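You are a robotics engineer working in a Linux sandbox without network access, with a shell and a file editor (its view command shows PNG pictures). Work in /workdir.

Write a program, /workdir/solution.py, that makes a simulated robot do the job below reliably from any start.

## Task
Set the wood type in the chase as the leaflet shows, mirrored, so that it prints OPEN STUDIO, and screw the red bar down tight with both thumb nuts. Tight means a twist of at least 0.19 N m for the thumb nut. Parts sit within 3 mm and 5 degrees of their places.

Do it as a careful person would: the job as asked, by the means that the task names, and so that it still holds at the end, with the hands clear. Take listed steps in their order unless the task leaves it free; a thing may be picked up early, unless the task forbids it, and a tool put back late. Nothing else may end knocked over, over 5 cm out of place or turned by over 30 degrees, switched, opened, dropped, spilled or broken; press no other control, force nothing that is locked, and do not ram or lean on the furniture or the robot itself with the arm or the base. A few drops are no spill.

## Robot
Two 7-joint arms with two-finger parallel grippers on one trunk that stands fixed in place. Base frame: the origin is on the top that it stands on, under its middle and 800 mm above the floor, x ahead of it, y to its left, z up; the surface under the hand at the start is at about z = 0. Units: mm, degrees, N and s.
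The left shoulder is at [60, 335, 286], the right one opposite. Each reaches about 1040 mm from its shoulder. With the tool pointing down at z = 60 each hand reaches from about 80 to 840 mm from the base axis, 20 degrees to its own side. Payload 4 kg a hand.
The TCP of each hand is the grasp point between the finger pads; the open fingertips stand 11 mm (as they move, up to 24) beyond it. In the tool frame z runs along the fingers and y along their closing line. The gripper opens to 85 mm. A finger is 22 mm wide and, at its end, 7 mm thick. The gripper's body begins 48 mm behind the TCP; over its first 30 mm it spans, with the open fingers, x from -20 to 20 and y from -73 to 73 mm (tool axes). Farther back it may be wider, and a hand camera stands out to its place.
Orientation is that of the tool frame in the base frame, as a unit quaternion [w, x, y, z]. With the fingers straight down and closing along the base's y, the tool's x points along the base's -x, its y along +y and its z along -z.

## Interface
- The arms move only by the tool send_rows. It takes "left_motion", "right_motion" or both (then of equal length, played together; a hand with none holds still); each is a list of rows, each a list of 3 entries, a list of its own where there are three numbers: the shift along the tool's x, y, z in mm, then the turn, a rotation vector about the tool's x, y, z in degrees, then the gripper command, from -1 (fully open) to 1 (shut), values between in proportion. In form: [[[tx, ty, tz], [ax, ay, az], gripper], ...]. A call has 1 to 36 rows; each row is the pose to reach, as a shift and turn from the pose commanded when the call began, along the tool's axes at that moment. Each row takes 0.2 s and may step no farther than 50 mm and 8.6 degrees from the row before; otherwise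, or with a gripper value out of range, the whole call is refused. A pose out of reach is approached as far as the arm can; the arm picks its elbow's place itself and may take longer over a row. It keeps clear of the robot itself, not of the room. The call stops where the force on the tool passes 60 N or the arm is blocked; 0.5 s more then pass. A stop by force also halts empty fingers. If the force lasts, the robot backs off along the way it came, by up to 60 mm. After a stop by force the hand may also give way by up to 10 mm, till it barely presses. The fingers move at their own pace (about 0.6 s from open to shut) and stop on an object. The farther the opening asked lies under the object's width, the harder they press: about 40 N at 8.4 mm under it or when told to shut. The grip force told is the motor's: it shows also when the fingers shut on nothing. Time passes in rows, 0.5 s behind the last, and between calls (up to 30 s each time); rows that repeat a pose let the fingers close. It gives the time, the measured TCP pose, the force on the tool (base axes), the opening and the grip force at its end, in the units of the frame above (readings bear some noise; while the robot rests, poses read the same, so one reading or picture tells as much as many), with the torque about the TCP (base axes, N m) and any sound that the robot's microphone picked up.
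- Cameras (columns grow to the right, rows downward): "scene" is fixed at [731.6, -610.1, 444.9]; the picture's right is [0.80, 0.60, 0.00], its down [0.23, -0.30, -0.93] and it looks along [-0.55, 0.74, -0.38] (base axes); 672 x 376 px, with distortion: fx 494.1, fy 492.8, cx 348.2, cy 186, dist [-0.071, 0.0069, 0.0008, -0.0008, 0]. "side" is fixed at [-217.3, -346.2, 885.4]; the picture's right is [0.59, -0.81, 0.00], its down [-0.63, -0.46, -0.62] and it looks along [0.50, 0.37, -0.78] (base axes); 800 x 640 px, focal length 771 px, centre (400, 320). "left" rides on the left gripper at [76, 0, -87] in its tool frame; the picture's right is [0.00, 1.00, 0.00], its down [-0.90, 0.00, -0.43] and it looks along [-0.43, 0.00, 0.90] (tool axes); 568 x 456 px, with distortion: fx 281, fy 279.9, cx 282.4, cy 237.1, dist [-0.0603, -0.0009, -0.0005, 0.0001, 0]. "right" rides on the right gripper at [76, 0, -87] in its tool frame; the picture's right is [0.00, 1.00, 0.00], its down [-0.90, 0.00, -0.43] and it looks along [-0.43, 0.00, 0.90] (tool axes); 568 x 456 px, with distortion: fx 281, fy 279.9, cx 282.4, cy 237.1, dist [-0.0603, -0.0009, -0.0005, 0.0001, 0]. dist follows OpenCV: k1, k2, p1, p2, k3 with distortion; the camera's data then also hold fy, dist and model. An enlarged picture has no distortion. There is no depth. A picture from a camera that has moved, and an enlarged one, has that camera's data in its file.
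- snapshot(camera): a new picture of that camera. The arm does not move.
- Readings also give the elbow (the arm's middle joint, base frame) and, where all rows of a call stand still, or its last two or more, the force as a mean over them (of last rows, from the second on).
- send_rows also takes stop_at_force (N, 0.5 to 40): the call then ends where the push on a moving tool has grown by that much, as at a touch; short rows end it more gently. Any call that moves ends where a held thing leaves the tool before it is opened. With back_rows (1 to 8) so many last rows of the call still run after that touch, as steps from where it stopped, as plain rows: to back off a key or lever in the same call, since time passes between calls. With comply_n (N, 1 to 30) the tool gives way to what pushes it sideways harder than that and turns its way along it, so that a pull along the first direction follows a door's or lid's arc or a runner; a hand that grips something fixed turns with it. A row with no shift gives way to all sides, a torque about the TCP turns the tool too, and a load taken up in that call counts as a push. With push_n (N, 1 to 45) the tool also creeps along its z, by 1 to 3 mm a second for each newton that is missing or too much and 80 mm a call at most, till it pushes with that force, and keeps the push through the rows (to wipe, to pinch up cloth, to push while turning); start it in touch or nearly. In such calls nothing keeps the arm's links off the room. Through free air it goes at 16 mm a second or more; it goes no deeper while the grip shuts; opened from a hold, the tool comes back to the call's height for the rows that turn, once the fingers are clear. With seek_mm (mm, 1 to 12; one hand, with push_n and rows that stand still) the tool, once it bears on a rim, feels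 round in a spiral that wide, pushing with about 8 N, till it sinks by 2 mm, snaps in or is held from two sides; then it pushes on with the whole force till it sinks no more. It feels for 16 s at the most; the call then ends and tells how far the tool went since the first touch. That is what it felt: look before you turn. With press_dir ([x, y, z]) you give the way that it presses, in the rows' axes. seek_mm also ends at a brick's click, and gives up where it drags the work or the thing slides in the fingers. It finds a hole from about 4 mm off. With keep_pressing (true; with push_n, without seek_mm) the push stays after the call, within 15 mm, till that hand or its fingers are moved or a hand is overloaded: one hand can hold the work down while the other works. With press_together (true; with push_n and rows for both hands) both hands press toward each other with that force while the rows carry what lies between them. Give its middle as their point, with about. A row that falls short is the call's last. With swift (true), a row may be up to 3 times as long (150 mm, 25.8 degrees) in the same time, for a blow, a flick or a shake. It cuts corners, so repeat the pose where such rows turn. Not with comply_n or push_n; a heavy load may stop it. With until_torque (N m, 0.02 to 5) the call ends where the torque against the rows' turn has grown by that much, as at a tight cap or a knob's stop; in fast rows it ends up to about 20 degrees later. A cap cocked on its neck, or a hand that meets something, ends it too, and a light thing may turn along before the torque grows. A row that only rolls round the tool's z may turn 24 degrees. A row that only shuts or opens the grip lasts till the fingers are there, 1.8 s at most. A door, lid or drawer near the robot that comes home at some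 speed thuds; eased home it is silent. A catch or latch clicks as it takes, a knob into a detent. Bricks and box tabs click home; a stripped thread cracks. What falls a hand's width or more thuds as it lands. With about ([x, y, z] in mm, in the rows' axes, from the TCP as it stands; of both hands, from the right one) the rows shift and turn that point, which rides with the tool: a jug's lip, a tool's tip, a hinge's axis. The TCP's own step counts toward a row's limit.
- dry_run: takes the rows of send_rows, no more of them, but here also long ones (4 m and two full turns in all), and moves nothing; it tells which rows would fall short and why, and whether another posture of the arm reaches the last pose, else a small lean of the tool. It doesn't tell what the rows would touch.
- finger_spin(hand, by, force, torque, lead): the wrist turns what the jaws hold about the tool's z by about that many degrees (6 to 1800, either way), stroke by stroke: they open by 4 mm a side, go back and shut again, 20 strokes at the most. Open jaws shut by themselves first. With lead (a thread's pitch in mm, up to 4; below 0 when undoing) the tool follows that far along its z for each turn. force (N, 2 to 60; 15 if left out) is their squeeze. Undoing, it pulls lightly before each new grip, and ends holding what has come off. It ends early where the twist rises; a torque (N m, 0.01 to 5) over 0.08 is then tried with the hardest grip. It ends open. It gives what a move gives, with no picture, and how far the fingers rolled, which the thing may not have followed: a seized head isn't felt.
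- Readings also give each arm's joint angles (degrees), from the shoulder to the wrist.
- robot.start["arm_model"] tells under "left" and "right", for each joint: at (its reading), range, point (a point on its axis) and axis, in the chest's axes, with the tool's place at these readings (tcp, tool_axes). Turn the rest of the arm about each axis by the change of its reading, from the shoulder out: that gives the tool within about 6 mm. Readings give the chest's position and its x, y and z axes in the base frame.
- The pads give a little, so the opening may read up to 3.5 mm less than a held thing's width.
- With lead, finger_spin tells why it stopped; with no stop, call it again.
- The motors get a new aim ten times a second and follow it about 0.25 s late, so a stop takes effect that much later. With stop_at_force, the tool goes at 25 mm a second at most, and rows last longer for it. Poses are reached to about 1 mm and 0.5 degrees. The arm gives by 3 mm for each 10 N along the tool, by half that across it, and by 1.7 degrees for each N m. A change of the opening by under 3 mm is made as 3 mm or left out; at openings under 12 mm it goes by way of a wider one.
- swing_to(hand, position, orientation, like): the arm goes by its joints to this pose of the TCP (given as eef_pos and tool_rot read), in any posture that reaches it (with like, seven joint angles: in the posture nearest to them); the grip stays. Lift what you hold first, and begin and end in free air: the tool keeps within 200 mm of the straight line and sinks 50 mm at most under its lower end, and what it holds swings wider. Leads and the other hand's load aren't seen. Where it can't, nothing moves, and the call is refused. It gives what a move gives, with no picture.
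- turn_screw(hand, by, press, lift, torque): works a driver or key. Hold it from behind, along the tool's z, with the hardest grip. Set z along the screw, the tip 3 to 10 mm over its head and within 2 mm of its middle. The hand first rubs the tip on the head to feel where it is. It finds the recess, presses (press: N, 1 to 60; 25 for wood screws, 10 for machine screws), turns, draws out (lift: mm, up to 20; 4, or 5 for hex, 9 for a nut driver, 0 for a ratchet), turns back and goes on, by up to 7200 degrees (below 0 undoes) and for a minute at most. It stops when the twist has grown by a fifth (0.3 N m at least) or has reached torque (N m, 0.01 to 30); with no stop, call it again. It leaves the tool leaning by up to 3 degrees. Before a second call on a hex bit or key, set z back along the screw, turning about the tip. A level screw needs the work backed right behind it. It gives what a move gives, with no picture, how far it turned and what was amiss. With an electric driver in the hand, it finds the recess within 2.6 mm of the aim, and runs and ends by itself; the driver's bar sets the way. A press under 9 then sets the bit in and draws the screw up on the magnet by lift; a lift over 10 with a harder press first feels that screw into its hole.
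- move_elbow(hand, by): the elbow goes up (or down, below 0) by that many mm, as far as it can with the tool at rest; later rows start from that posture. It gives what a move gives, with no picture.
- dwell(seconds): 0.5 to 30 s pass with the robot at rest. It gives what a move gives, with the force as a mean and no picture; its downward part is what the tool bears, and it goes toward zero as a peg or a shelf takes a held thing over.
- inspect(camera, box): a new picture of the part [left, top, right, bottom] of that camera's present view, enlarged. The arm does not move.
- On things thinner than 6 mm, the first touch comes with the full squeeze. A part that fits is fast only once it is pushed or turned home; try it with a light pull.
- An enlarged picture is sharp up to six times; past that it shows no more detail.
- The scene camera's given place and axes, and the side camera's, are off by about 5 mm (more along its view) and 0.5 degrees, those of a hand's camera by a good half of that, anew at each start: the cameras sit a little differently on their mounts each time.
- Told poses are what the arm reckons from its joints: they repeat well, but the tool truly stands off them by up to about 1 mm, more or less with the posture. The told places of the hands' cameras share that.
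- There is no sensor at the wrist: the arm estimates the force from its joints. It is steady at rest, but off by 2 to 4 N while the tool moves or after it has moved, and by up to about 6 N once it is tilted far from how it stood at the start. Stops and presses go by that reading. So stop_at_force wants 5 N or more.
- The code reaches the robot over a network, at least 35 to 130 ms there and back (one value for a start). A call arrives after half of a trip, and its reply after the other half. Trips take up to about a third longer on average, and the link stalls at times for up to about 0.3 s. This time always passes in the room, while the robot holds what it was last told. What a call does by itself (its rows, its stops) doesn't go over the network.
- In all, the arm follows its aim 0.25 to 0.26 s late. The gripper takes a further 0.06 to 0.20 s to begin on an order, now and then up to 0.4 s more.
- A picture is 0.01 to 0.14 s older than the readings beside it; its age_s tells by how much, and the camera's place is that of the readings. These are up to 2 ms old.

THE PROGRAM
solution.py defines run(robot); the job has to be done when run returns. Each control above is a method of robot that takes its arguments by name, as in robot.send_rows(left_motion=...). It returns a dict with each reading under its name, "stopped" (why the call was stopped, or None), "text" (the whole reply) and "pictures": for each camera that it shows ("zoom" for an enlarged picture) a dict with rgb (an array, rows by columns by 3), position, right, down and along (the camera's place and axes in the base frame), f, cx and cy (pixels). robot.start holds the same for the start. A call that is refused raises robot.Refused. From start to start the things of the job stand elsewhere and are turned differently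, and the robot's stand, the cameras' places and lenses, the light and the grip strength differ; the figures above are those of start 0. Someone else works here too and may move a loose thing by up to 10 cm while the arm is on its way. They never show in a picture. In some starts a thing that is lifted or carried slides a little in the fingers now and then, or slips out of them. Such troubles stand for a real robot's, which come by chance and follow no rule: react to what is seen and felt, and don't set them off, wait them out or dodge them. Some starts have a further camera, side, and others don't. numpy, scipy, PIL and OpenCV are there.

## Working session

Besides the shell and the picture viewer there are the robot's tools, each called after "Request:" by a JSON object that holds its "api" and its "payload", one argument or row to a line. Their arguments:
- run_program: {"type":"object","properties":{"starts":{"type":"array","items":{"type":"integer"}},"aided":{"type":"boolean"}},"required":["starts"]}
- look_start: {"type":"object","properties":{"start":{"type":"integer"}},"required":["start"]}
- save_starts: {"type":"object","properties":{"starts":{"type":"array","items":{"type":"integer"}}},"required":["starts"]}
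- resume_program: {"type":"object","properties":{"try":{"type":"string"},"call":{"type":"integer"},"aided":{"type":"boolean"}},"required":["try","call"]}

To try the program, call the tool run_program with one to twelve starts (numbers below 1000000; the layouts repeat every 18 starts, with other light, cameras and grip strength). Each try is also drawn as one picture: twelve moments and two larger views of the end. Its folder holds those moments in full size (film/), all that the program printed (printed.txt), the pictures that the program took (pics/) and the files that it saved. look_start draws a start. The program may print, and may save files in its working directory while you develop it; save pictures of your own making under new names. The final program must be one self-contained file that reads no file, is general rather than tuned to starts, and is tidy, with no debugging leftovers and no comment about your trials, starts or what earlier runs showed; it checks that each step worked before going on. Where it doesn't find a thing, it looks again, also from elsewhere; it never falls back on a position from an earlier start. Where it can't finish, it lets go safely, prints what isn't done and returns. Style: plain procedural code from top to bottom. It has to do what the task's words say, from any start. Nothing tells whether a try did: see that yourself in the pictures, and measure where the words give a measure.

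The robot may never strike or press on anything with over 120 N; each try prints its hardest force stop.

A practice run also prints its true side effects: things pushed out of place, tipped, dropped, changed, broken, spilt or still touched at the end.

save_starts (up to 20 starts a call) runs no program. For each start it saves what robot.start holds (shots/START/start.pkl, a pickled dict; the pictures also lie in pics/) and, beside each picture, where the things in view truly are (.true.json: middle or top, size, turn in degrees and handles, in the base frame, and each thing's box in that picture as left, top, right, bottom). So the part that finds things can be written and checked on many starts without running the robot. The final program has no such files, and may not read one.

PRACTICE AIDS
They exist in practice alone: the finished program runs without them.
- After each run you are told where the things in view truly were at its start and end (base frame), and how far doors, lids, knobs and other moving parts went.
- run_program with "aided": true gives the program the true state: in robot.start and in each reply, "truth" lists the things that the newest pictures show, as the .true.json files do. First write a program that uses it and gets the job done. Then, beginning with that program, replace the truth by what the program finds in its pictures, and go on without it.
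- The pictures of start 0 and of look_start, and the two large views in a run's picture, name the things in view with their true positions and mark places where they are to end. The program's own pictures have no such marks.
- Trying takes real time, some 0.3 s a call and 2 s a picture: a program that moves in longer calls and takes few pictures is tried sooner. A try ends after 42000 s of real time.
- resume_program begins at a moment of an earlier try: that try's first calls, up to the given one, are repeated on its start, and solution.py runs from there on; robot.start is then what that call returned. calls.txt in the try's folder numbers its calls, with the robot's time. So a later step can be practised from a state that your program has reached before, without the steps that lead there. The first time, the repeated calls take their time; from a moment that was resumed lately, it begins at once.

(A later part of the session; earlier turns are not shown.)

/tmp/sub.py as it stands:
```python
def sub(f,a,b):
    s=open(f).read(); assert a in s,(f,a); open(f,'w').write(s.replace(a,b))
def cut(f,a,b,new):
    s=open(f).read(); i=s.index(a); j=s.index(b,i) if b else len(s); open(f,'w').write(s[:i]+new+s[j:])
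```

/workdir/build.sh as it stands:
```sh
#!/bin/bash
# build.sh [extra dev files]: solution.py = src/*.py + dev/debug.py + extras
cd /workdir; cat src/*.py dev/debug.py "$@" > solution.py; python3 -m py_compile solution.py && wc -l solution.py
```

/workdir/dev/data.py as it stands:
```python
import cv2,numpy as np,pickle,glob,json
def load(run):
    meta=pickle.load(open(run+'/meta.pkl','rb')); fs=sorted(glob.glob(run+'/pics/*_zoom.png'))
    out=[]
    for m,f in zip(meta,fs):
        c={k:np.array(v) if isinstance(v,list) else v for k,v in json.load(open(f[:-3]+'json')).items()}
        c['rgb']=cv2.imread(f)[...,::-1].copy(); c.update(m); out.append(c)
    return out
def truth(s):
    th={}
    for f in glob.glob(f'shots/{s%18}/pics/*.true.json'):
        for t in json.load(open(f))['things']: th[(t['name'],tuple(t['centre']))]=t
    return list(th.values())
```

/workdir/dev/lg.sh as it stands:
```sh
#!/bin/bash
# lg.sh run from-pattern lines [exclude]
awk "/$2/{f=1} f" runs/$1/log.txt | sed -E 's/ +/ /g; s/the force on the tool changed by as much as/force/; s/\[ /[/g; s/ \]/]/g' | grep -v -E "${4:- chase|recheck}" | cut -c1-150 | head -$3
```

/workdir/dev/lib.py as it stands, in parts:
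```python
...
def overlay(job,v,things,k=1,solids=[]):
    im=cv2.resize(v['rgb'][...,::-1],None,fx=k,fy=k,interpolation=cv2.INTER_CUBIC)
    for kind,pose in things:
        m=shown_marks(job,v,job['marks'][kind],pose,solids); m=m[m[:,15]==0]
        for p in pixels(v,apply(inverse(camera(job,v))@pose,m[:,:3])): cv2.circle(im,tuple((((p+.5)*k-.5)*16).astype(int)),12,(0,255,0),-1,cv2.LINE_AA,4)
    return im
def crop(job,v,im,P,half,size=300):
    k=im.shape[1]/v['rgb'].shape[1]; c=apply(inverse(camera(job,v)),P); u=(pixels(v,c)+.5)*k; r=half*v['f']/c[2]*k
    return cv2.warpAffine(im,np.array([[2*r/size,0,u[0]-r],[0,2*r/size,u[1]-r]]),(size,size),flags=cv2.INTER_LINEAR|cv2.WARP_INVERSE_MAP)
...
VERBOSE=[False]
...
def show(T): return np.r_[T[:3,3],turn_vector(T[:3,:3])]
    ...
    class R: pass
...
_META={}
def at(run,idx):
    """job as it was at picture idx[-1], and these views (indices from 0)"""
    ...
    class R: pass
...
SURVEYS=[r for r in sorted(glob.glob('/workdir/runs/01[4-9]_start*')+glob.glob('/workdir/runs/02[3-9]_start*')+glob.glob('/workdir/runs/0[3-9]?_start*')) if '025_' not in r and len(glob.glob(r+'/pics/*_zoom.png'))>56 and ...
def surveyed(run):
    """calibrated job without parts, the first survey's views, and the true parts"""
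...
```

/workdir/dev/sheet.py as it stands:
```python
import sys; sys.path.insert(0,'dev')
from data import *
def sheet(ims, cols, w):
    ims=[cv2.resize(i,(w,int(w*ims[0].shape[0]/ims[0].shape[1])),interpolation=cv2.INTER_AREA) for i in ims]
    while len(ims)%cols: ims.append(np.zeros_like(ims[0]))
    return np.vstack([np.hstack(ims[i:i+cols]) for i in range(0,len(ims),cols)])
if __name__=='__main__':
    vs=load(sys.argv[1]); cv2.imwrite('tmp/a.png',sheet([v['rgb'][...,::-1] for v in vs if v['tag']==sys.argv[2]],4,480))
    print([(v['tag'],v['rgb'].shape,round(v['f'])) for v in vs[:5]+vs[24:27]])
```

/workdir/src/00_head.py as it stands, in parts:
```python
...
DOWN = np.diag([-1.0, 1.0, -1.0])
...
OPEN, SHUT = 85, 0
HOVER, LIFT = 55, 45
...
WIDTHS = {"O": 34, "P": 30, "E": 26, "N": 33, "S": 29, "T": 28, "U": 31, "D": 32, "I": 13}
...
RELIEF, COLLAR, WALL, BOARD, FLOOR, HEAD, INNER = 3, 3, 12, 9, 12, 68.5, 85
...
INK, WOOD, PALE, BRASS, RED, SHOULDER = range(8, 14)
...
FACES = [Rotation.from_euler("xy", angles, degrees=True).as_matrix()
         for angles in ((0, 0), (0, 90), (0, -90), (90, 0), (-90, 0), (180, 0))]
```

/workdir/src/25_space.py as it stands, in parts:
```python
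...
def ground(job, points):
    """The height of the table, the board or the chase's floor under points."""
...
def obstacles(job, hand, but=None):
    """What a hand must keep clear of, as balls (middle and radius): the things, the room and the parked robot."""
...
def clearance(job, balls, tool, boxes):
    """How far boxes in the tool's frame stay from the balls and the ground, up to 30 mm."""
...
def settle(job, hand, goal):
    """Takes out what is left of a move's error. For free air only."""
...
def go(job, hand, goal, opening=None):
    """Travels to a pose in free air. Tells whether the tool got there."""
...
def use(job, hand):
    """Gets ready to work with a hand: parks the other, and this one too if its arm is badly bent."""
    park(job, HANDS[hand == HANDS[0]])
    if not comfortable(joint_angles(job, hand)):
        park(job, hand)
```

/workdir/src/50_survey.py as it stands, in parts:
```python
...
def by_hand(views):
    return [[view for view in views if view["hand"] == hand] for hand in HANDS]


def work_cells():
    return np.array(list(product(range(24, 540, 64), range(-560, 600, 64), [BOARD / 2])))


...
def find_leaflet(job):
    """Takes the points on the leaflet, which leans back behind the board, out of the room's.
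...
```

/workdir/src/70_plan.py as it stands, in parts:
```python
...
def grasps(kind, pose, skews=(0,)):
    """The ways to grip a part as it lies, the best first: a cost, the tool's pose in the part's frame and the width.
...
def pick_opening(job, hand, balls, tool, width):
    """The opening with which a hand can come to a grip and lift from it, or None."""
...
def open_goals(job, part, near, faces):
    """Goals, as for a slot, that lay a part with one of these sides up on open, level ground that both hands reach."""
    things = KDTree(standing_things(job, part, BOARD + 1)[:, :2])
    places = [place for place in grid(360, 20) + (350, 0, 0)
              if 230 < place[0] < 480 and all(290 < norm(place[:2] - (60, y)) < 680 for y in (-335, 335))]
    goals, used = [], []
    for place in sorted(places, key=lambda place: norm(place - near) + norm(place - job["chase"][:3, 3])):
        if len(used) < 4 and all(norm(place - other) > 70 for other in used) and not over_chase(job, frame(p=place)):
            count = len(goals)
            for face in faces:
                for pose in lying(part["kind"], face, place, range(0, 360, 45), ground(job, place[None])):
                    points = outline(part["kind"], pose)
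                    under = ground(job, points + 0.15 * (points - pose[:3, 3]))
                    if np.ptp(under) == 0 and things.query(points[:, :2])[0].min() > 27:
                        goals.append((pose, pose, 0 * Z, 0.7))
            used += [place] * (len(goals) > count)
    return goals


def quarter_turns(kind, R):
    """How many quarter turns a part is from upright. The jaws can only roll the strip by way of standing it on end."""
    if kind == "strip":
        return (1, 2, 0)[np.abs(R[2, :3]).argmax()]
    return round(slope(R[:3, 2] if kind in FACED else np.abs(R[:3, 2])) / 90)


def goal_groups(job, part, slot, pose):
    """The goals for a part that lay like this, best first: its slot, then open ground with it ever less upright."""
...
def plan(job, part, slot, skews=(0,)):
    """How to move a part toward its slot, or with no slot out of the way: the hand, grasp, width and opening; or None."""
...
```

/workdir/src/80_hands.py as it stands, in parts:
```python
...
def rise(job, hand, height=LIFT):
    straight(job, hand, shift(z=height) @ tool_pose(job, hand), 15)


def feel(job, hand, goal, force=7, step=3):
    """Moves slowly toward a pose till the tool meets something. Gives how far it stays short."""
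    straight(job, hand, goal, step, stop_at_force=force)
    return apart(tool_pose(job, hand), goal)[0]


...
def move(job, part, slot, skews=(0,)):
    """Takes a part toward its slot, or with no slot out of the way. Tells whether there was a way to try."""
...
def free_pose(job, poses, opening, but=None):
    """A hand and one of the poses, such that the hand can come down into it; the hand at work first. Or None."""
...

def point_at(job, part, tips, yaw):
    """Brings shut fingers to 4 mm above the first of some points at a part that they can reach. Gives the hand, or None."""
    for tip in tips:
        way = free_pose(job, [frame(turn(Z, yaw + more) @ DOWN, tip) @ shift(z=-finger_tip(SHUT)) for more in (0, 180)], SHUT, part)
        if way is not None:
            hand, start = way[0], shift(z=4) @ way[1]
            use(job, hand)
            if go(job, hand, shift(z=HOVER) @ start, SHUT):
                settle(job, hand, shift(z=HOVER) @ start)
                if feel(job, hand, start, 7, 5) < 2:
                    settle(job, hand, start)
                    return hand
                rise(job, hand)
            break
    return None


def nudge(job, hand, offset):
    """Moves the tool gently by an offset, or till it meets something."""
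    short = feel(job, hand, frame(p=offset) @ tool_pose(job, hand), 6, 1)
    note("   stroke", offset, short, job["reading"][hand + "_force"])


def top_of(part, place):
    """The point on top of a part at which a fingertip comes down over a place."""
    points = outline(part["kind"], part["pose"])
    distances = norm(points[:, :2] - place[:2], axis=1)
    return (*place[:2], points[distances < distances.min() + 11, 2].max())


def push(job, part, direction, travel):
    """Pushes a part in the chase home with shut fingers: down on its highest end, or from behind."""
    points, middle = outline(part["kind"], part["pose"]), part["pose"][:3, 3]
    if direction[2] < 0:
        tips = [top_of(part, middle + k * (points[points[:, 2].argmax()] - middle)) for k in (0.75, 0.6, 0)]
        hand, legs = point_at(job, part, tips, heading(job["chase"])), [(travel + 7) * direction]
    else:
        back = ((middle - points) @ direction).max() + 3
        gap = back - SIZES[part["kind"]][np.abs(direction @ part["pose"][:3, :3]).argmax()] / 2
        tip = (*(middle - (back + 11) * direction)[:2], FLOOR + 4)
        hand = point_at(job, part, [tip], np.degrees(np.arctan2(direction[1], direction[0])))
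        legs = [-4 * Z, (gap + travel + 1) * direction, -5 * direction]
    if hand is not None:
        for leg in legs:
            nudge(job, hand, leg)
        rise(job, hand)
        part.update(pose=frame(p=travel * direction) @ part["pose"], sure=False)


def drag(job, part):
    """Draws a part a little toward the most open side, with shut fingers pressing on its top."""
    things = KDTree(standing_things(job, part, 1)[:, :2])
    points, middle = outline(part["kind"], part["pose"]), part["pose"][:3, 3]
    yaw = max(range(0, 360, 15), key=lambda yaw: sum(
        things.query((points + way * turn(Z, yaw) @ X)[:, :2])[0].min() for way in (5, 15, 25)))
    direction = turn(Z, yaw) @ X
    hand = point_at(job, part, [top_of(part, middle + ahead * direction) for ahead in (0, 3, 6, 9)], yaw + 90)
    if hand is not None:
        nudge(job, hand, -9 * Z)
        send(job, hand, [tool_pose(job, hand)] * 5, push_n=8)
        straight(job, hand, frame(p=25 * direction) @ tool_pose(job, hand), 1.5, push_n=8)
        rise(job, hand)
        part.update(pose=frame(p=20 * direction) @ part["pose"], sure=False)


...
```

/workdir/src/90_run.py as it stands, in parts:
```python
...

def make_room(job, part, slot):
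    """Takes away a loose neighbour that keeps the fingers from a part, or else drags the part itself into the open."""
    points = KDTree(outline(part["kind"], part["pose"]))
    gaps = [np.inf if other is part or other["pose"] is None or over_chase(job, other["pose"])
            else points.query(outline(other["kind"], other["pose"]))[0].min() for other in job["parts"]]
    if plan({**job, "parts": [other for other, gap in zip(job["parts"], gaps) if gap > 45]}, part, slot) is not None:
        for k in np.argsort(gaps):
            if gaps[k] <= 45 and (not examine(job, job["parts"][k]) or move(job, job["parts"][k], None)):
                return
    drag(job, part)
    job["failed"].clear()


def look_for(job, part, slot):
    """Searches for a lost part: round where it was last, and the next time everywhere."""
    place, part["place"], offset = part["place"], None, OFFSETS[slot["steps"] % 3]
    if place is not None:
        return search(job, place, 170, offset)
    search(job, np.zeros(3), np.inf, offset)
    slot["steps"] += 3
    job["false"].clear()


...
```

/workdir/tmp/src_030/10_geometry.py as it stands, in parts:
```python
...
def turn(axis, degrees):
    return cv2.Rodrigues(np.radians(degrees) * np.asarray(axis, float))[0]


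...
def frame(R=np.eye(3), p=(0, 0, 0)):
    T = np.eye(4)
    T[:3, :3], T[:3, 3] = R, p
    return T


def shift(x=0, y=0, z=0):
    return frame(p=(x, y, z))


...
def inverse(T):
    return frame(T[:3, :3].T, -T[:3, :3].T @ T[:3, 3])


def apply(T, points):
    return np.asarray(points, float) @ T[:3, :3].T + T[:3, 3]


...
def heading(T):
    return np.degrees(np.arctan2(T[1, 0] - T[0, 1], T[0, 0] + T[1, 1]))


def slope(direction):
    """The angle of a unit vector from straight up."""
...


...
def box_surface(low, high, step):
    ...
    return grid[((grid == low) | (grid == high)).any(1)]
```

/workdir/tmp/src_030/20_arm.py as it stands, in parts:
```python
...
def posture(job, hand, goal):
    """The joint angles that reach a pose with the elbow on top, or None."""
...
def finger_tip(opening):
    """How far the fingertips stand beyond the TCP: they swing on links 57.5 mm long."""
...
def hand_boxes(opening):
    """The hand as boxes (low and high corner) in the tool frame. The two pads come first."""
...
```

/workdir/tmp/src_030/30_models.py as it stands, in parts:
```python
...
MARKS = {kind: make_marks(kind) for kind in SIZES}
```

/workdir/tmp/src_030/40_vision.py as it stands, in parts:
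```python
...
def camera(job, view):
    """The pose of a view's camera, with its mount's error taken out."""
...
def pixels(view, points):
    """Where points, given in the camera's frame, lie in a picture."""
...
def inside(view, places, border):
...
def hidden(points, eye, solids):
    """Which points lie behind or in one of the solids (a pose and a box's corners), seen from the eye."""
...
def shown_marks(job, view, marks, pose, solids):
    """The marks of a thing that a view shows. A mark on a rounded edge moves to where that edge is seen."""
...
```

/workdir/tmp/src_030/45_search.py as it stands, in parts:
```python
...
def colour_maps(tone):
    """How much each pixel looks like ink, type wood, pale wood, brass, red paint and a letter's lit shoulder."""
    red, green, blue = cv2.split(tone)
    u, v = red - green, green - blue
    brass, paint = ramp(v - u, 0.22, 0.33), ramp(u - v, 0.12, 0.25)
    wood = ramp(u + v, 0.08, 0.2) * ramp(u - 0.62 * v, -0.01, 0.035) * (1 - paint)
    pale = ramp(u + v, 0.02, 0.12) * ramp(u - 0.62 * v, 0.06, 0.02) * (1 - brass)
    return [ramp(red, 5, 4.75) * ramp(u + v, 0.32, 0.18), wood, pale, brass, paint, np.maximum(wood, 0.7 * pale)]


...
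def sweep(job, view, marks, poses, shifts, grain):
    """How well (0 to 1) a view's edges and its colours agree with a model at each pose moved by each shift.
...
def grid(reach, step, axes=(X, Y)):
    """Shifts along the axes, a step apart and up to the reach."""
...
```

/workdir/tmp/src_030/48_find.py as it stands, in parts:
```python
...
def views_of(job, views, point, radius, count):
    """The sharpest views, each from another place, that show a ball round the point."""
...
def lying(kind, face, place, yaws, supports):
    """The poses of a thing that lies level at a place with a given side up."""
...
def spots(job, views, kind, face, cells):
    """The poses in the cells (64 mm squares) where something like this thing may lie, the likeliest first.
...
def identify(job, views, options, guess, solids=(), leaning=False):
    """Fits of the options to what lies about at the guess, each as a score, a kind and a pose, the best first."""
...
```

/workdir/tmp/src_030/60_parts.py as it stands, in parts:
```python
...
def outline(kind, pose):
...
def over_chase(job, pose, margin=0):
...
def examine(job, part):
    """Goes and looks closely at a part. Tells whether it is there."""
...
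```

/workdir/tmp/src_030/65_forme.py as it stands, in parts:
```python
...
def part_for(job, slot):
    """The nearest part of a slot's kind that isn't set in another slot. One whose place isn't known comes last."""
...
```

```bash
cd /workdir && cat > dev/t_i.py <<'EOF'
exec(open('/workdir/dev/lib.py').read())
VERBOSE[0]=True
job,views=at('/workdir/runs/030_start54',[163,164]); find_leaflet(job)
part=[p for p in job['parts'] if p['kind']=='I'][0]; pose=part['pose']
r=job['room']; print(r[norm(r-pose[:3,3],axis=1)<130])
for hand in ('left',):
    balls=obstacles(job,hand,part); out=[]
    for cost,grasp,width in grasps('I',pose,(15,-15,30,-30)):
        tool=pose@grasp
        ok=posture(job,hand,tool) is not None and posture(job,hand,tool@shift(z=-HOVER)) is not None
        opening=width+8
        stages = [(tool @ shift(z=-back), opening) for back in (0, 15, 35, HOVER)] + [(shift(z=up) @ tool, width) for up in (0, 20, LIFT)]
        c=[clearance(job, balls, T, hand_boxes(gap)) for T,gap in stages]
        out.append((min(c),ok,cost,width,tool[:3,2],tool[:3,1],tool[:3,0],np.array(c)))
    out.sort(key=lambda e:-e[0]); print(hand,len(out))
    for o in out[:3]+[o for o in out if o[1]][:5]: print(*[np.round(x,2) for x in o])
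print([(p['kind'],None if p['pose'] is None else p['pose'][:2,3].round()) for p in job['parts']])
print(len(open_goals(job,part,pose[:3,3],FACES[1:3])))
EOF
python3 dev/t_i.py
```

```text
[[480. 235.  25.]
 [480. 240.  25.]
 [480. 240.  35.]
 [480. 245.  25.]
 [480. 245.  35.]
 [480. 250.  25.]
 [480. 250.  35.]
 [480. 250.  40.]
 [480. 255.  25.]
 [480. 260.  25.]
 [480. 260.  35.]
 [480. 265.  25.]
 [485. 240.  25.]
 [485. 245.  25.]
 [485. 245.  35.]
 [485. 250.  25.]
 [485. 250.  35.]
 [485. 255.  25.]
 [490. 245.  25.]
 [490. 245.  35.]
 [490. 250.  25.]
 [490. 255.  25.]]
left 720Traceback (most recent call last):
  File "/workdir/dev/t_i.py", line 16, in <module>
    for o in out[:3]+[o for o in out if o[1]][:5]: print(*[np.round(x,2) for x in o])
                                                           ~~~~~~~~^^^^^
    return _wrapfunc(a, 'round', decimals=decimals, out=out)
    return _wrapit(obj, method, *args, **kwds)
    result = getattr(arr, method)(*args, **kwds)
numpy._core._exceptions._UFuncOutputCastingError: Cannot cast ufunc 'multiply' output from dtype('float64') to dtype('bool') with casting rule 'same_kind'
```

```bash
cd /workdir && sed -i 's/min(c),ok,cost/min(c),int(ok),cost/; s/^r=job.*$//' dev/t_i.py && python3 dev/t_i.py
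```

```text
left 720
9.5 0 2.08 47.87 [-0. -0. -1.] [-0.02  1.   -0.  ] [-1.   -0.02  0.  ] [11.01 19.4  29.35 30.    9.5  21.42 30.  ]
8.29 0 1.38 47.87 [-0. -0. -1.] [-0.02  1.   -0.  ] [-1.   -0.02  0.  ] [ 8.89 16.49 26.12 30.    8.29 18.27 30.  ]
8.0 0 1.39 47.87 [-0. -0. -1.] [-0.02  1.   -0.  ] [-1.   -0.02  0.  ] [ 9.51 18.67 28.66 30.    8.   20.63 30.  ]
7.21 1 3.28 47.87 [ 0.21  0.   -0.98] [ 0.02 -1.    0.  ] [0.98 0.02 0.21] [ 8.69 17.01 30.   30.    7.21 22.15 30.  ]
7.21 1 2.58 47.87 [ 0.21  0.   -0.98] [ 0.02 -1.    0.  ] [0.98 0.02 0.21] [ 8.69 19.11 30.   30.    7.21 19.64 30.  ]
7.05 1 3.28 47.87 [ 0.21  0.   -0.98] [ 0.02 -1.    0.  ] [0.98 0.02 0.21] [ 7.6  17.59 28.37 30.    7.05 16.8  29.1 ]
5.71 1 2.59 47.87 [ 0.21  0.   -0.98] [ 0.02 -1.    0.  ] [0.98 0.02 0.21] [ 7.19 15.76 30.   30.    5.71 20.94 30.  ]
5.71 1 1.89 47.87 [ 0.21  0.   -0.98] [ 0.02 -1.    0.  ] [0.98 0.02 0.21] [ 7.19 18.01 30.   30.    5.71 18.86 30.  ]
[('spacer', array([302.,  29.])), ('O', array([247., 171.])), ('spacer', array([303., 177.])), ('N', array([302., 149.])), ('E', array([302., 119.])), ('P', array([302.,  90.])), ('strip', array([275., 103.])), ('S', array([247.,  32.])), ('T', array([247.,  61.])), ('O', array([302.,  57.])), ('I', array([442., 299.])), ('D', array([ 169., -129.])), ('U', array([400., -75.])), ('bar', array([365., 312.])), ('nut', array([ 318., -189.])), ('nut', array([289., 255.]))]
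16
```

```bash
cd /workdir && cat >> dev/t_i.py <<'EOF'
o=[o for o in grasps('I',pose,(15,-15,30,-30)) if pick_opening(job,'left',balls,pose@o[1],o[2])]
print(len(o)); cost,grasp,width=o[0]; held=dict(kind='I',pose=inverse(grasp),width=width)
for final,goals in goal_groups(job,part,None,pose):
    print(len(goals))
    for g in goals:
        T=g[0]@grasp
        if slope(-T[:3,2])<56: print(g[0][:3,3],round(slope(-T[:3,2])),round(heading(T@frame(DOWN))),posture(job,'left',T) is not None,[round(clearance(job,balls,shift(z=d)@T,hand_boxes(width+6)),1) for d in (55,20,.7)])
EOF
python3 dev/t_i.py | tail -n +12
```

```text
16
8
16
```

```bash
cd /workdir && python3 - <<'EOF'
exec(open('dev/sub.py').read())
cut('src/70_plan.py','''    places = [place for place in grid(360, 20)''','def quarter_turns','''    places = [place for place in grid(360, 20) + (350, 0, 0) if 230 < place[0] < 480 and not over_chase(job, frame(p=place))
              and all(290 < norm(place[:2] - (60, y)) < 680 for y in (-335, 335))]
    places = sorted((place for place in places if things.query(place[:2])[0] > 30),
                    key=lambda place: norm(place - near) + norm(place - job["chase"][:3, 3]))
    goals = []
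    for face in faces:
        poses = []
        for place in places:
            if len(poses) < 24 and all(norm(place[:2] - pose[:2, 3]) > 50 for pose in poses):
                for pose in lying(part["kind"], face, place, range(0, 360, 45), ground(job, place[None])):
                    points = outline(part["kind"], pose)
                    under = ground(job, points + 0.15 * (points - pose[:3, 3]))
                    if np.ptp(under) == 0 and things.query(points[:, :2])[0].min() > 27:
                        poses.append(pose)
        goals += [(pose, pose, 0 * Z, 0.7) for pose in poses]
    return goals


''')
cut('src/80_hands.py','def point_at(','def nudge','''def point_at(job, part, tips, yaws):
    """Brings shut fingers to 4 mm above the first of some points at a part that they can reach. Gives the hand, or None."""
    for tip in tips:
        way = free_pose(job, [frame(turn(Z, yaw) @ DOWN, tip) @ shift(z=-finger_tip(SHUT)) for yaw in yaws], SHUT, part)
        if way is not None:
            hand, start = way[0], shift(z=4) @ way[1]
            use(job, hand)
            if go(job, hand, shift(z=HOVER) @ start, SHUT):
                settle(job, hand, shift(z=HOVER) @ start)
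                if feel(job, hand, start, 7, 5) < 2:
                    settle(job, hand, start)
                    return hand
                rise(job, hand)
            break
    return None


''')
sub('src/80_hands.py','point_at(job, part, tips, heading(job["chase"]))','point_at(job, part, tips, heading(job["chase"]) + np.array([0, 180]))')
sub('src/80_hands.py','np.degrees(np.arctan2(direction[1], direction[0])))','np.degrees(np.arctan2(direction[1], direction[0])) + np.array([0, 180]))')
sub('src/80_hands.py','''    hand = point_at(job, part, [top_of(part, middle + ahead * direction) for ahead in (0, 3, 6, 9)], yaw + 90)
''','''    tips = [top_of(part, middle + ahead * direction) for ahead in (0, 3, 6, 9)]
    hand = point_at(job, part, tips, (yaw + 90, yaw - 90)) or point_at(job, part, tips, range(0, 360, 30))
''')
cut('src/90_run.py','def make_room(','def look_for','''def make_room(job, part, slot):
    """Frees a part that the fingers can't get at: takes a neighbour away, lifts it out by its corners, or drags it."""
    points = KDTree(outline(part["kind"], part["pose"]))
    gaps = [np.inf if other is part or other["pose"] is None or over_chase(job, other["pose"])
            else points.query(outline(other["kind"], other["pose"]))[0].min() for other in job["parts"]]
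    if plan({**job, "parts": [other for other, gap in zip(job["parts"], gaps) if gap > 45]}, part, slot) is not None:
        for k in np.argsort(gaps):
            if gaps[k] <= 45 and (not examine(job, job["parts"][k]) or move(job, job["parts"][k], None)):
                return
    if part["kind"] not in (*WIDTHS, "spacer") or not move(job, part, None, (15, -15, 30, -30)):
        drag(job, part)
        job["failed"].clear()


''')
EOF
cat > dev/t_i.py <<'EOF'
exec(open('/workdir/dev/lib.py').read())
VERBOSE[0]=True
for run,idx in (('030_start54',[163,164]),('023_start36',[163,164,165]),('023_start36',[169,170,171])):
  job,views=at('/workdir/runs/'+run,idx); find_leaflet(job)
  part=[p for p in job['parts'] if p['kind']=='I'][0]; pose=part['pose']
  for skews in ((0,),(15,-15,30,-30)):
    t=time.time(); w=plan(job,part,job['slots'][10] if skews==(0,) else None,skews); print(skews,round(time.time()-t,1))
    if w:
        hand,grasp,width,opening=w; tool=pose@grasp; balls=obstacles(job,hand,part)
        print(hand,width,opening,tool[:3,2],tool[:3,1],apply(tool,finger_tip(width)*Z),clearance(job,balls,tool,hand_boxes(opening)))
EOF
python3 dev/t_i.py; cat dev/t_plan.py dev/par2.sh
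```

```text
   plan I staged 3.78 1
(0,) 4.0
left 42.0 50.0 [ 0.36 -0.2  -0.91] [-0.48 -0.88  0.  ] [440.67 299.79   9.5 ] 1.5352724184229816
   plan I staged 1.2 6
(15, -15, 30, -30) 7.8
left 47.873066958946424 63.873066958946424 [ 0.21  0.   -0.98] [ 0.02 -1.    0.  ] [440.67 299.79   6.5 ] 7.50552515500932
(0,) 3.6
   plan I staged 1.2 6
(15, -15, 30, -30) 7.3
left 47.873066958946424 63.873066958946424 [ 0.21  0.   -0.98] [ 0.01 -1.    0.  ] [440.39 297.18   6.76] 7.762438318516882
(0,) 3.7
   plan I staged 1.2 6
(15, -15, 30, -30) 7.2
left 46.52172274149885 54.52172274149885 [ 0.18 -0.03 -0.98] [-0.24 -0.97 -0.01] [439.33 297.72   6.13] 2.5730278554265515
exec(open('/workdir/dev/lib.py').read()); exec(open('/workdir/dev/state.py').read())
LOG=[]
def note(*a): LOG.append(a)
for n in map(int,sys.argv[1:]):
    job=state(n); out=[]; t0=time.time()
    for slot in job['slots']:
        part=part_for(job,slot); LOG.clear(); txt=part['kind'][:3]; t=time.time(); w=plan(job,part,slot)
        if w is None: out.append(txt+' NOPLAN %s'%part['pose'][:3,3])
        else:
            l=[l for l in LOG if 'plan' in l[0]][-1]
            if l[2]!='final' or l[3]>1.5 or time.time()-t>5: out.append(txt+' %s %s c%.1f %ds'%(w[0][0],l[2],l[3],time.time()-t))
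        part['pose']=job['chase']@slot['pose']; part['sure']=True
    print(n,'%ds'%(time.time()-t0),'|'.join(out))
#!/bin/bash
# usage: par2.sh script  (script gets 0 / 1: every other survey)
export OMP_NUM_THREADS=1 OPENBLAS_NUM_THREADS=1 OPENCV_FOR_THREADS_NUM=1
python3 $1 0 > /tmp/o1 2>&1 & python3 $1 1 > /tmp/o2 2>&1; wait; cat /tmp/o1 /tmp/o2
```

```bash
cd /workdir && cat > dev/t_plan2.py <<'EOF'
exec(open('/workdir/dev/lib.py').read())
LOG=[]
def note(*a): LOG.append(a)
runs=[r for r in SURVEYS if int(r.split('/')[-1][:3])>=18]
for run in runs[int(sys.argv[1])::2]:
    at(run,[0]); meta=_META[run][0]
    k=next((i for i,m in enumerate(meta) if any(p['pose'] is not None for p in m['parts'])),None)
    job,_=at(run,[k+10]); job['parts']=[dict(p) for p in meta[k]['parts']]; job['held']=None; del _META[run]
    if not len(job['leaflet']): find_leaflet(job)
    out=[]; t0=time.time()
    for slot in job['slots']:
        part=part_for(job,slot); LOG.clear(); txt=part['kind'][:3]; t=time.time()
        if part['pose'] is None: out.append(txt+' unseen')
        else:
          w=plan(job,part,slot)
          if w is None: out.append(txt+' NOPLAN %s'%part['pose'][:3,3].round()+(' skew ok' if part['kind'] in (*WIDTHS,'spacer') and plan(job,part,None,(15,-15,30,-30)) else ''))
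          else:
            l=[l for l in LOG if 'plan' in l[0]][-1]
            if l[2]!='final' or l[3]>2.5 or time.time()-t>5: out.append(txt+' %s %s c%.1f %ds'%(w[0][0],l[2][:3],l[3],time.time()-t))
        part['pose']=job['chase']@slot['pose']; part['sure']=True
    s=int(run.split('start')[1]); print(s,s%18,'%ds'%(time.time()-t0),'|'.join(out),flush=True)
EOF
dev/par2.sh dev/t_plan2.py | sort -k2 -n | cut -c1-230
```

```text
36 0 26s O r sta c3.5 4s|O l sta c2.4 3s|I NOPLAN [441. 299.   5.] skew ok
54 0 26s O r sta c3.5 4s|O r sta c2.4 3s|I NOPLAN [441. 298.   6.] skew ok
37 1 22s nut l sta c0.7 12s
38 2 16s I r fin c1.4 5s
39 3 28s E l sta c4.2 3s|nut r sta c1.2 12s
40 4 26s spa l sta c2.4 4s|T r sta c0.0 8s
58 4 25s spa l sta c2.4 4s|T r sta c0.0 9s
41 5 14s spa r fin c3.4 0s|D l fin c3.1 1s
42 6 13s 
43 7 22s nut r sta c1.9 10s
44 8 26s T l sta c3.1 4s|nut r sta c2.6 10s
45 9 24s nut l sta c3.3 13s
46 10 23s nut r sta c6.3 10s
47 11 11s 
48 12 12s 
49 13 13s 
50 14 28s S NOPLAN [ 125. -151.   11.] skew ok|T r sta c0.0 6s
68 14 22s T r sta c0.0 7s
33 15 34s O l sta c2.4 4s|bar l sta c0.0 4s|nut l sta c0.0 16s
51 15 33s O l sta c2.4 4s|bar l sta c0.0 4s|nut l sta c0.0 15s
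34 16 23s spa l sta c2.4 3s|D l sta c2.6 4s
52 16 17s spa r sta c3.2 3s
35 17 36s O l sta c3.5 3s|D NOPLAN [  53. -103.   12.] skew ok|nut l sta c4.7 19s
53 17 13s O l sta c3.5 3s
```

```bash
cd /workdir && cat > dev/t_t.py <<'EOF'
exec(open('/workdir/dev/lib.py').read())
job,views=at('/workdir/runs/030_start58',[159,160])
part=[p for p in job['parts'] if p['kind']=='T'][0]; P=part['pose'][:3,3]
ims=[]
for v in views:
    u=pixels(v,apply(inverse(camera(job,v)),P+14*Z)).astype(int); print(v['rgb'][u[1]-4:u[1]+5,u[0]-4:u[0]+5].mean((0,1)), v['rgb'].reshape(-1,3).max(0))
    ims.append(v['rgb'][...,::-1])
cv2.imwrite('/workdir/tmp/t58.png',np.hstack(ims))
EOF
python3 dev/t_t.py
```

```text
[202.63 164.43 117.2 ] [246 239 244]
[182.53 135.35  76.37] [232 235 237]
```

View /workdir/tmp/t58.png

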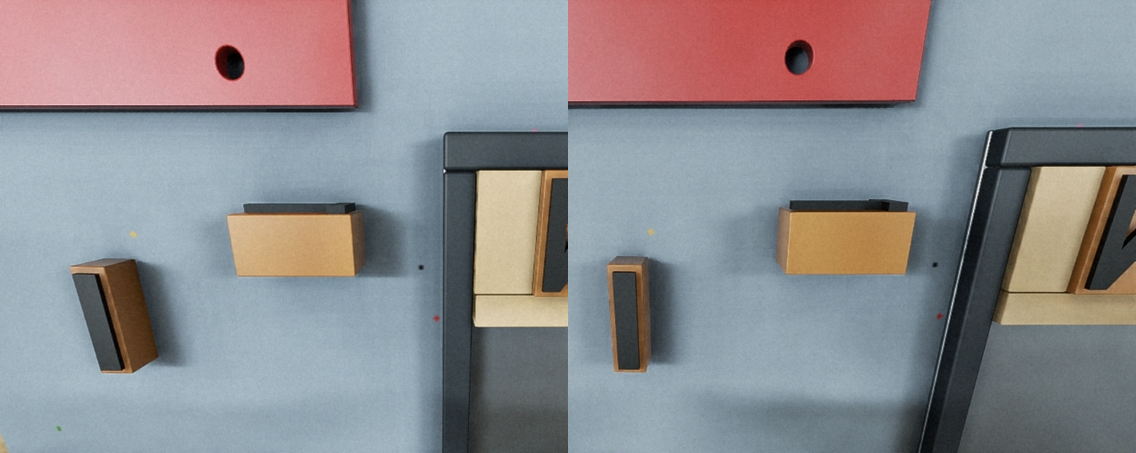

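```bash
cd /workdir && cat dev/t_col.py; cat dev/t_inv.py
```

```text
exec(open('/workdir/dev/lib.py').read())
import re
rows=[]
for run in sorted(glob.glob('/workdir/runs/0[23][0-9]*/log.txt')):
    run=run[:-8]
    if not glob.glob(run+'/meta.pkl'): continue
    for m in re.finditer(r'#(\d+)\] +recognise (\w+) as (\w+) ([\d.]+) .* (\d+)\n',open(run+'/log.txt').read()):
        i,k,k2,sc,sl=int(m[1]),m[2],m[3],float(m[4]),int(m[5])
        if k!=k2 or sc<0.6 or not(k in WIDTHS and 80<sl<100 or k in('spacer','strip')): continue
        job,views=at(run,[i-2,i-1]); aim=np.mean([apply(v['tool'],(55,0,95)) for v in views],0)
        c=[p for p in known_parts(job) if p['kind']==k]
        if not c: continue
        p=min(c,key=lambda p:norm(p['pose'][:3,3]-aim))
        if over_chase(job,p['pose'],20): continue
        top=np.r_[p['pose'][:2,3],outline(k,p['pose'])[:,2].max()]
        for v in views:
            u=pixels(v,apply(inverse(camera(job,v)),top)).astype(int); t=v['tone'][u[1]-4:u[1]+5,u[0]-4:u[0]+5].mean((0,1))
            rows.append((k in WIDTHS,t[0]-t[1],t[1]-t[2],t[0],int(run.split('start')[1])))
    _META.clear()
R=np.array(rows); im=np.full((500,700,3),255,np.uint8)
P=lambda u,v:(int(50+v*1000),int(450-u*1000))
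for c in (-0.01,0.035): cv2.line(im,P(c,0),P(c+0.62*0.6,0.6),(180,180,180))
for w,u,v,r,s in R: cv2.circle(im,P(u,v),3,(0,0,220) if w else (200,120,0),-1)
cv2.imwrite('tmp/v.png',im); W=R[R[:,0]==1]; print(W[np.argsort(W[:,1]-0.62*W[:,2])[:8]])
exec(open('/workdir/dev/lib.py').read())
LOG=[]
def note(*a): LOG.append(a)
for run in SURVEYS[int(sys.argv[1])::2]:
    job,views,T=surveyed(run); LOG.clear()
    if job['chase'] is None: continue
    t=time.time(); find_parts(job,views,work_cells()); out=[]
    for (_,k,sc,p,sl) in LOG:
        kk,c,y=min(T,key=lambda x:norm(x[1]-p)+5*(x[0]!=k)); e=norm(c-p)
        if sc<0.8 or sl>4 or e>2.5 or kk!=k or k=='strip': out.append('%s %.2f'%(k[:3],sc)+(' <%d'%sl if sl>4 else '')+(' !!%s %.0f'%(kk,e) if e>2.5 or kk!=k else ''))
    print(run[14:],int(run.split('start')[1])%18,'%ds'%(time.time()-t),'|'.join(out),'LOST' if lost_kinds(job) else '',*lost_kinds(job),flush=True)
```

```bash
cd /workdir && cat > dev/t_wb.py <<'EOF'
exec(open('/workdir/dev/lib.py').read())
def sample(job,v,pts):
    px=pixels(v,apply(inverse(camera(job,v)),pts)); ok=inside(v,px,3)&(apply(inverse(camera(job,v)),pts)[:,2]>50)&~hidden(pts,camera(job,v)[:3,3],v['solids']); px=px[ok].astype(int)
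    return v['tone'][px[:,1],px[:,0]]
uv=lambda t:np.median(np.c_[t[:,0]-t[:,1],t[:,1]-t[:,2]],0) if len(t) else np.full(2,np.nan)
for run in SURVEYS[int(sys.argv[1])::2]:
    if int(run.split('/')[-1][:3])<23 and '018' not in run: continue
    at(run,[0]); meta=_META[run][0]; k=next((i for i,m in enumerate(meta) if any(p['pose'] is not None for p in m['parts'])),None); parts=meta[k]['parts']
    job,views,T=surveyed(run); out=[]
    B=apply(job['board'],box_surface((-90,-300,-3),(150,300,-3),10)); B=B[ground(job,B)==BOARD]
    S=[apply(p['pose'],np.array([(x,0,8) for x in range(-70,70,5)])) for p in parts if p['kind']=='strip' and p['pose'] is not None]
    W=[apply(p['pose'],MARKS[p['kind']][(MARKS[p['kind']][:,15]==WOOD)&(abs(MARKS[p['kind']][:,8])<.1)][:,:9]@np.r_[np.eye(3),np.zeros((6,3))]) for p in parts if p['kind'] in WIDTHS and p['pose'] is not None]
    for vs in by_hand(views):
        w=[]
        for v in vs:
            for p in parts:
                if p['kind'] in WIDTHS and p['pose'] is not None:
                    m=shown_marks(job,v,MARKS[p['kind']],p['pose'],[]); m=m[m[:,15]==WOOD]
                    if len(m): w.append(sample(job,v,apply(p['pose'],m[:,:3])))
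        out+=[*uv(np.vstack([sample(job,v,B) for v in vs])),*uv(np.vstack([sample(job,v,s) for v in vs for s in S] or [np.zeros((0,3))])),*uv(np.vstack(w))]
    print(run.split('start')[1],*['%.3f'%x for x in out],flush=True)
EOF
dev/par2.sh dev/t_wb.py > tmp/wb.txt; python3 - <<'EOF'
import numpy as np
np.set_printoptions(precision=3,suppress=True,linewidth=200)
D=np.loadtxt('/workdir/tmp/wb.txt'); R=np.vstack([D[:,:7],D[:,[0,7,8,9,10,11,12]]]); R=R[~np.isnan(R).any(1)]
print(R[np.argsort(R[:,1])][::3])
for name,c in(('strip',3),('wood',5)):
    a=R[:,c]-0.62*R[:,c+1]; b=R[:,1]-0.62*R[:,2]
    print(name,a.mean().round(3),a.std().round(3),np.polyfit(b,a,1),(a-np.polyval(np.polyfit(b,a,1),b)).std().round(3))
EOF
```

```text
[[37.    -0.139 -0.051  0.049  0.234  0.148  0.176]
 [51.    -0.119 -0.048  0.073  0.236  0.173  0.19 ]
 [49.    -0.107 -0.089  0.09   0.182  0.183  0.142]
 [46.    -0.105 -0.033  0.092  0.256  0.219  0.232]
 [54.    -0.099 -0.049  0.068  0.193  0.17   0.197]
 [39.    -0.094 -0.038  0.111  0.253  0.198  0.191]
 [58.    -0.089 -0.047  0.062  0.145  0.181  0.227]
 [51.    -0.084 -0.033  0.081  0.206  0.197  0.195]
 [35.    -0.081 -0.032  0.115  0.251  0.211  0.193]
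 [68.    -0.073 -0.037  0.112  0.242  0.233  0.247]
 [38.    -0.068  0.003  0.084  0.25   0.201  0.212]
 [34.    -0.063 -0.05   0.101  0.206  0.208  0.159]
 [39.    -0.061 -0.01   0.155  0.286  0.233  0.221]
 [45.    -0.058 -0.003  0.069  0.184  0.176  0.18 ]
 [52.    -0.055  0.022  0.07   0.232  0.218  0.268]
 [53.    -0.051 -0.011  0.148  0.271  0.232  0.202]]
strip -0.05 0.017 [0.882 0.007] 0.01
wood 0.074 0.018 [0.724 0.121] 0.015
```

```bash
cd /workdir && sed -i 's/ramp(u - 0.62 \* v, -0.01, 0.035)/ramp(u - 0.62 * v, -0.035, 0.01)/' src/40_vision.py && grep -n "wood = " src/40_vision.py
./build.sh; python3 dev/brief.py 030 22 2>&1 | awk '/start51/{f=1} /start52/{f=0} /start68/{f=1} f' | cut -c1-170
```

```text
1906 solution.py
== 030_start51
O*4 spa7 E3 str3 S3 O3 I3 D3 U3 bar*3 nut4 nut******4 | 750 1030 286T 880 920 279T
[3 #0] no route left [418.1 346.5 349.8 -0.18 179.89 -0.18] [420. 570. 300. 127.28 -127.28 -0.] [117.3 -39.4 74.1 93.3 38. 97
[276 #72] load [0.38 0.37 0.42 0.43] [1. 0.67 3.23 0. 0.27 -0.43]
[330 #79] reach spacer left 0.34 [-2.57 -5.09] 38.0
[333 #81] recheck spacer 2 [0.39 0.42] [-0.39 6.06 1.2 0.07 0.02 0.01]
[333 #81] recognise spacer as spacer 0.59 0.39 [15.63 -7.06 -3.61 14.14 8.79 -115.56] 0
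[333 #81] spacer step 3 None
[363 #113] refound [-0.2 0.36 0. 0. 0. 0.02]
[363 #113] found spacer 0.83 [82.66 -82.03 8.] 0
[411 #116] send left stopped in row 5 (left hand): the held thing left the tool; the commanded p [] F [-0.1, -0.5, -0.6] off 
[411 #116] SLIPPED spacer [230.92 -41.16 80.27]
[414 #116] spacer step 5 None
[442 #144] refound [-0.02 0.01 0. 0. 0. -0.]
[442 #144] found spacer 0.87 [171.92 -70.79 17.] 0
[1752 #249] send left stopped in row 5 (left hand): the held thing left the tool; the commanded p [] F [0.8, -1.2, 0.3] off 1
[1752 #249] SLIPPED nut [325.7 368.04 56.57]
[1755 #249] nut step 2 None
[1766 #265] refound [-0.45 0.11 0. 0. 0. -0.15]
[1766 #265] found nut 0.89 [353.03 434.07 15.5] 0
[1814 #268] gripped 26.0 0.0 [0.4, -1.3, 3.2]
[1872 #271] gripped 26 0.0 [0.6, -0.5, 1.0]
[1886 #273] recheck nut 2 [0.09 0.46] [-1.82 -5.17 -0.75 -0.14 -0.13 0.]
[1886 #273] recognise nut as nut 0.88 0.29 [-0.19 -10.12 -1.05 0. -0. -18.3] 180
== 030_start68
str3 S3 T19 D3 bar3 nut4 nut3 | 770 820 473T 850 850 389T
[111 #57] found T 0.7 [399.03 -544.06 14.] 90
[583 #111] recheck T 2 [0.3 0.5] [0.02 -2.94 -1.7 -0.44 0.64 0.06]
[583 #111] recognise T as T 0.59 0.31 [-0.5 -8.44 -4.23 1.57 -177.28 -1.03] 93
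[583 #111] T step 2 None
[591 #123] refound None
[591 #123] found T 0.72 [396.87 -510.83 21.] 90
[613 #125] recheck T 2 [0.28 0.39] [1.63 0.11 2.44 -0.33 0.64 0.17]
[613 #125] recognise T as T 0.49 0.23 [7.8 -4.31 -9.66 -125.75 125.75 -3.3] 90
[613 #125] T step 4 None
[618 #133] refound None
[618 #133] found T 0.7 [388.57 -530.21 14.] 90
[635 #135] recheck T 2 [0.23 0.28] [0.47 -4.34 3.24 -0.09 -0.69 0.02]
[635 #135] recognise T as T 0.55 0.21 [1.71 -7.07 -10.68 0.29 -6. -177.39] 90
[635 #135] T step 6 None
[640 #143] refound None
[640 #143] found T 0.65 [397.5 -474.96 21.] 90
[657 #145] recheck T 2 [0.19 0.22] [2.12 0.63 0.17 -0.26 -0.43 -0.21]
[657 #145] recognise T as I 0.58 0.29 [-8.07 -5.6 -18.83 -55.29 51.14 74.17] 21
[657 #145] T step 8 None
[664 #157] refound None
[664 #157] found T 0.61 [379.51 -497.93 26.77] 103
[710 #185] refound [-2.19 -2.76 0. 0. 0. 0.]
```

```bash
cd /workdir && sed -i 's/for run in SURVEYS\[int(sys.argv\[1\])::2\]:/for run in [r for r in SURVEYS if int(r.split("\/")[-1][:3])>=18][int(sys.argv[1])::2]:/' dev/t_inv.py && timeout 570 dev/par2.sh dev/t_inv.py | cut -c1-200; cat /tmp/o1 /tmp/o2 | wc -l
```

```text
018_start33 15 35s str 0.91|spa 0.88 <16|I 0.77 !!I 3 
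018_start35 17 37s str 0.94|nut 0.82 <40|T 0.81 <16 
018_start40 4 60s str 0.91|D 0.84 <22|spa 0.82 <16|N 0.76 <28|T 0.78 <90 
023_start36 0 58s str 0.93|O 0.77 <21|I 0.89 <90 
023_start39 3 39s str 0.91|D 0.84 <12|E 0.80 <22|T 0.78 
023_start42 6 38s str 0.90|S 0.85 <14|spa 0.83 <31|spa 0.76 <15 !!spacer 4 
029_start43 7 37s str 0.91|S 0.83 <14|nut 0.81 <44 
029_start46 10 37s str 0.91|nut 0.79 <53|spa 0.73 <12 
029_start48 12 36s str 0.92|T 0.80 
030_start51 15 38s str 0.94|spa 0.85 <14|I 0.75 
030_start53 17 39s str 0.93|T 0.81 <15|nut 0.80 <41 
030_start58 4 66s str 0.89|spa 0.83 <15 !!spacer 4|D 0.79 <20|N 0.78 <30|T 0.70 <90 
018_start34 16 35s str 0.94|spa 0.83 <20 
018_start38 2 36s str 0.90|T 0.79 
018_start50 14 36s str 0.93|D 0.87 <18|T 0.75 <14 !!T 4 
023_start37 1 36s str 0.94|spa 0.84 <15|T 0.76 
023_start41 5 34s str 0.91|spa 0.79 <23 
023_start44 8 36s str 0.91|U 0.88 <16|T 0.87 <23|S 0.85 <25|nut 0.81 <42 
029_start45 9 39s str 0.90|spa 0.84 <16|nut 0.83 <20|U 0.79 
029_start47 11 38s str 0.94|S 0.82 <14 
029_start49 13 36s str 0.89|P 0.82 <20 
030_start52 16 37s str 0.90|spa 0.83 <20|nut 0.74 
030_start54 0 62s str 0.92|O 0.80 <21|I 0.86 <90 
030_start68 14 68s str 0.93|D 0.86 <18|T 0.70 <90 !!spacer 268 
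24
```

```bash
cd /workdir && dev/lg.sh 030_start68 "found T 0.61" 50 | grep -E "T|refound" | head -24; cat > dev/t_t.py <<'EOF'
exec(open('/workdir/dev/lib.py').read())
job,views,T=surveyed('/workdir/runs/030_start68')
c,yaw=[(c,y) for k,c,y in T if k=='T'][0]; print(c,yaw)
sp=spots(job,views,'U',FACES[0],work_cells()); print([i for i,g in enumerate(sp) if norm(g[:2,3]-c[:2])<15][:5])
sp=spots(job,views,'T',FACES[0],work_cells()); print([i for i,g in enumerate(sp) if norm(g[:2,3]-c[:2])<15][:5])
g=frame(turn(Z,yaw),c); f=identify(job,views,[('T',FACES[0])],g,[],True); print([(round(s,2),show(p)) for s,k,p in f[:3]])
vs=views_of(job,views,c,25,5); ims=[]
for v in vs:
    v['rgb']=np.uint8(np.clip(np.exp(v['tone'])-40,0,255)); ims.append(crop(job,v,overlay(job,v,[('T',f[0][2])],3),c,45))
    print(v['hand'],sweep(job,v,shown_marks(job,v,MARKS['T'],f[0][2],[]),np.array([f[0][2]]),np.zeros((1,3)),.45).ravel())
cv2.imwrite('tmp/v.png',np.hstack(ims))
EOF
python3 dev/t_t.py
```

```text
[664 #157] found T 0.61 [379.51 -497.93 26.77] 103
[710 #185] refound [-2.19 -2.76 0. 0. 0. 0.]
[710 #185] T step 9 [379.51 -497.93 26.77]
[718 #187] recognise T as I 0.57 0.15 [-6.94 3.55 10.57 75.86 102.34 -27.84] 25
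[718 #187] T step 10 None
[724 #195] refound None
[724 #195] found T 0.66 [402.2 -453.07 20.89] 103
[724 #195] T step 11 [402.2 -453.07 20.89]
[740 #197] recognise T as I 0.55 0.18 [-11.37 2.91 15.52 -111.24 -84.99 -68.53] 24
[740 #197] T step 12 None
[747 #209] refound None
[747 #209] T step 13 None
[802 #257] refound [-2.28 -1.46 0. 0. 0. 0.02]
[802 #257] found T 0.67 [360.29 376.91 14.51] 14
[802 #257] T step 17 [360.29 376.91 14.51]
[844 #259] recognise T as T 0.81 0.81 [0. 0. 0. 0. 0. 0.] 15
[844 #259] plan T final 0.0 2
[848 #260] reach T left 0.85 [1.27 0.64] 58.0
[876 #261] landing T [-0.62 -0.16 0.36] [0.8, 0.0, 1.3]
[916 #289] refound [-0.32 -2.91 0. 0. 0. 0.03]
[916 #289] T step 18 [297.05 10.24 23.56]
[943 #291] T step 19 [295.39 7.51 23.5]
[362. 377.  17.] 179.0
[18]
[10, 44, 98]
[(np.float32(0.69), array([360.54, 376.51,  15.38,  -1.6 ,  23.97, 176.83])), (np.float32(0.68), array([360.61, 376.49,  15.45,  -2.2 ,  21.43, 176.85])), (np.float32(0.62), array([360.2 , 378.08,  12.47,  -0.  ,   0.  , 177.09]))]
left [0.75 0.71]
left [0.79 0.56]
left [0.71 0.16]
left [0.7  0.16]
left [0.48 0.18]
```

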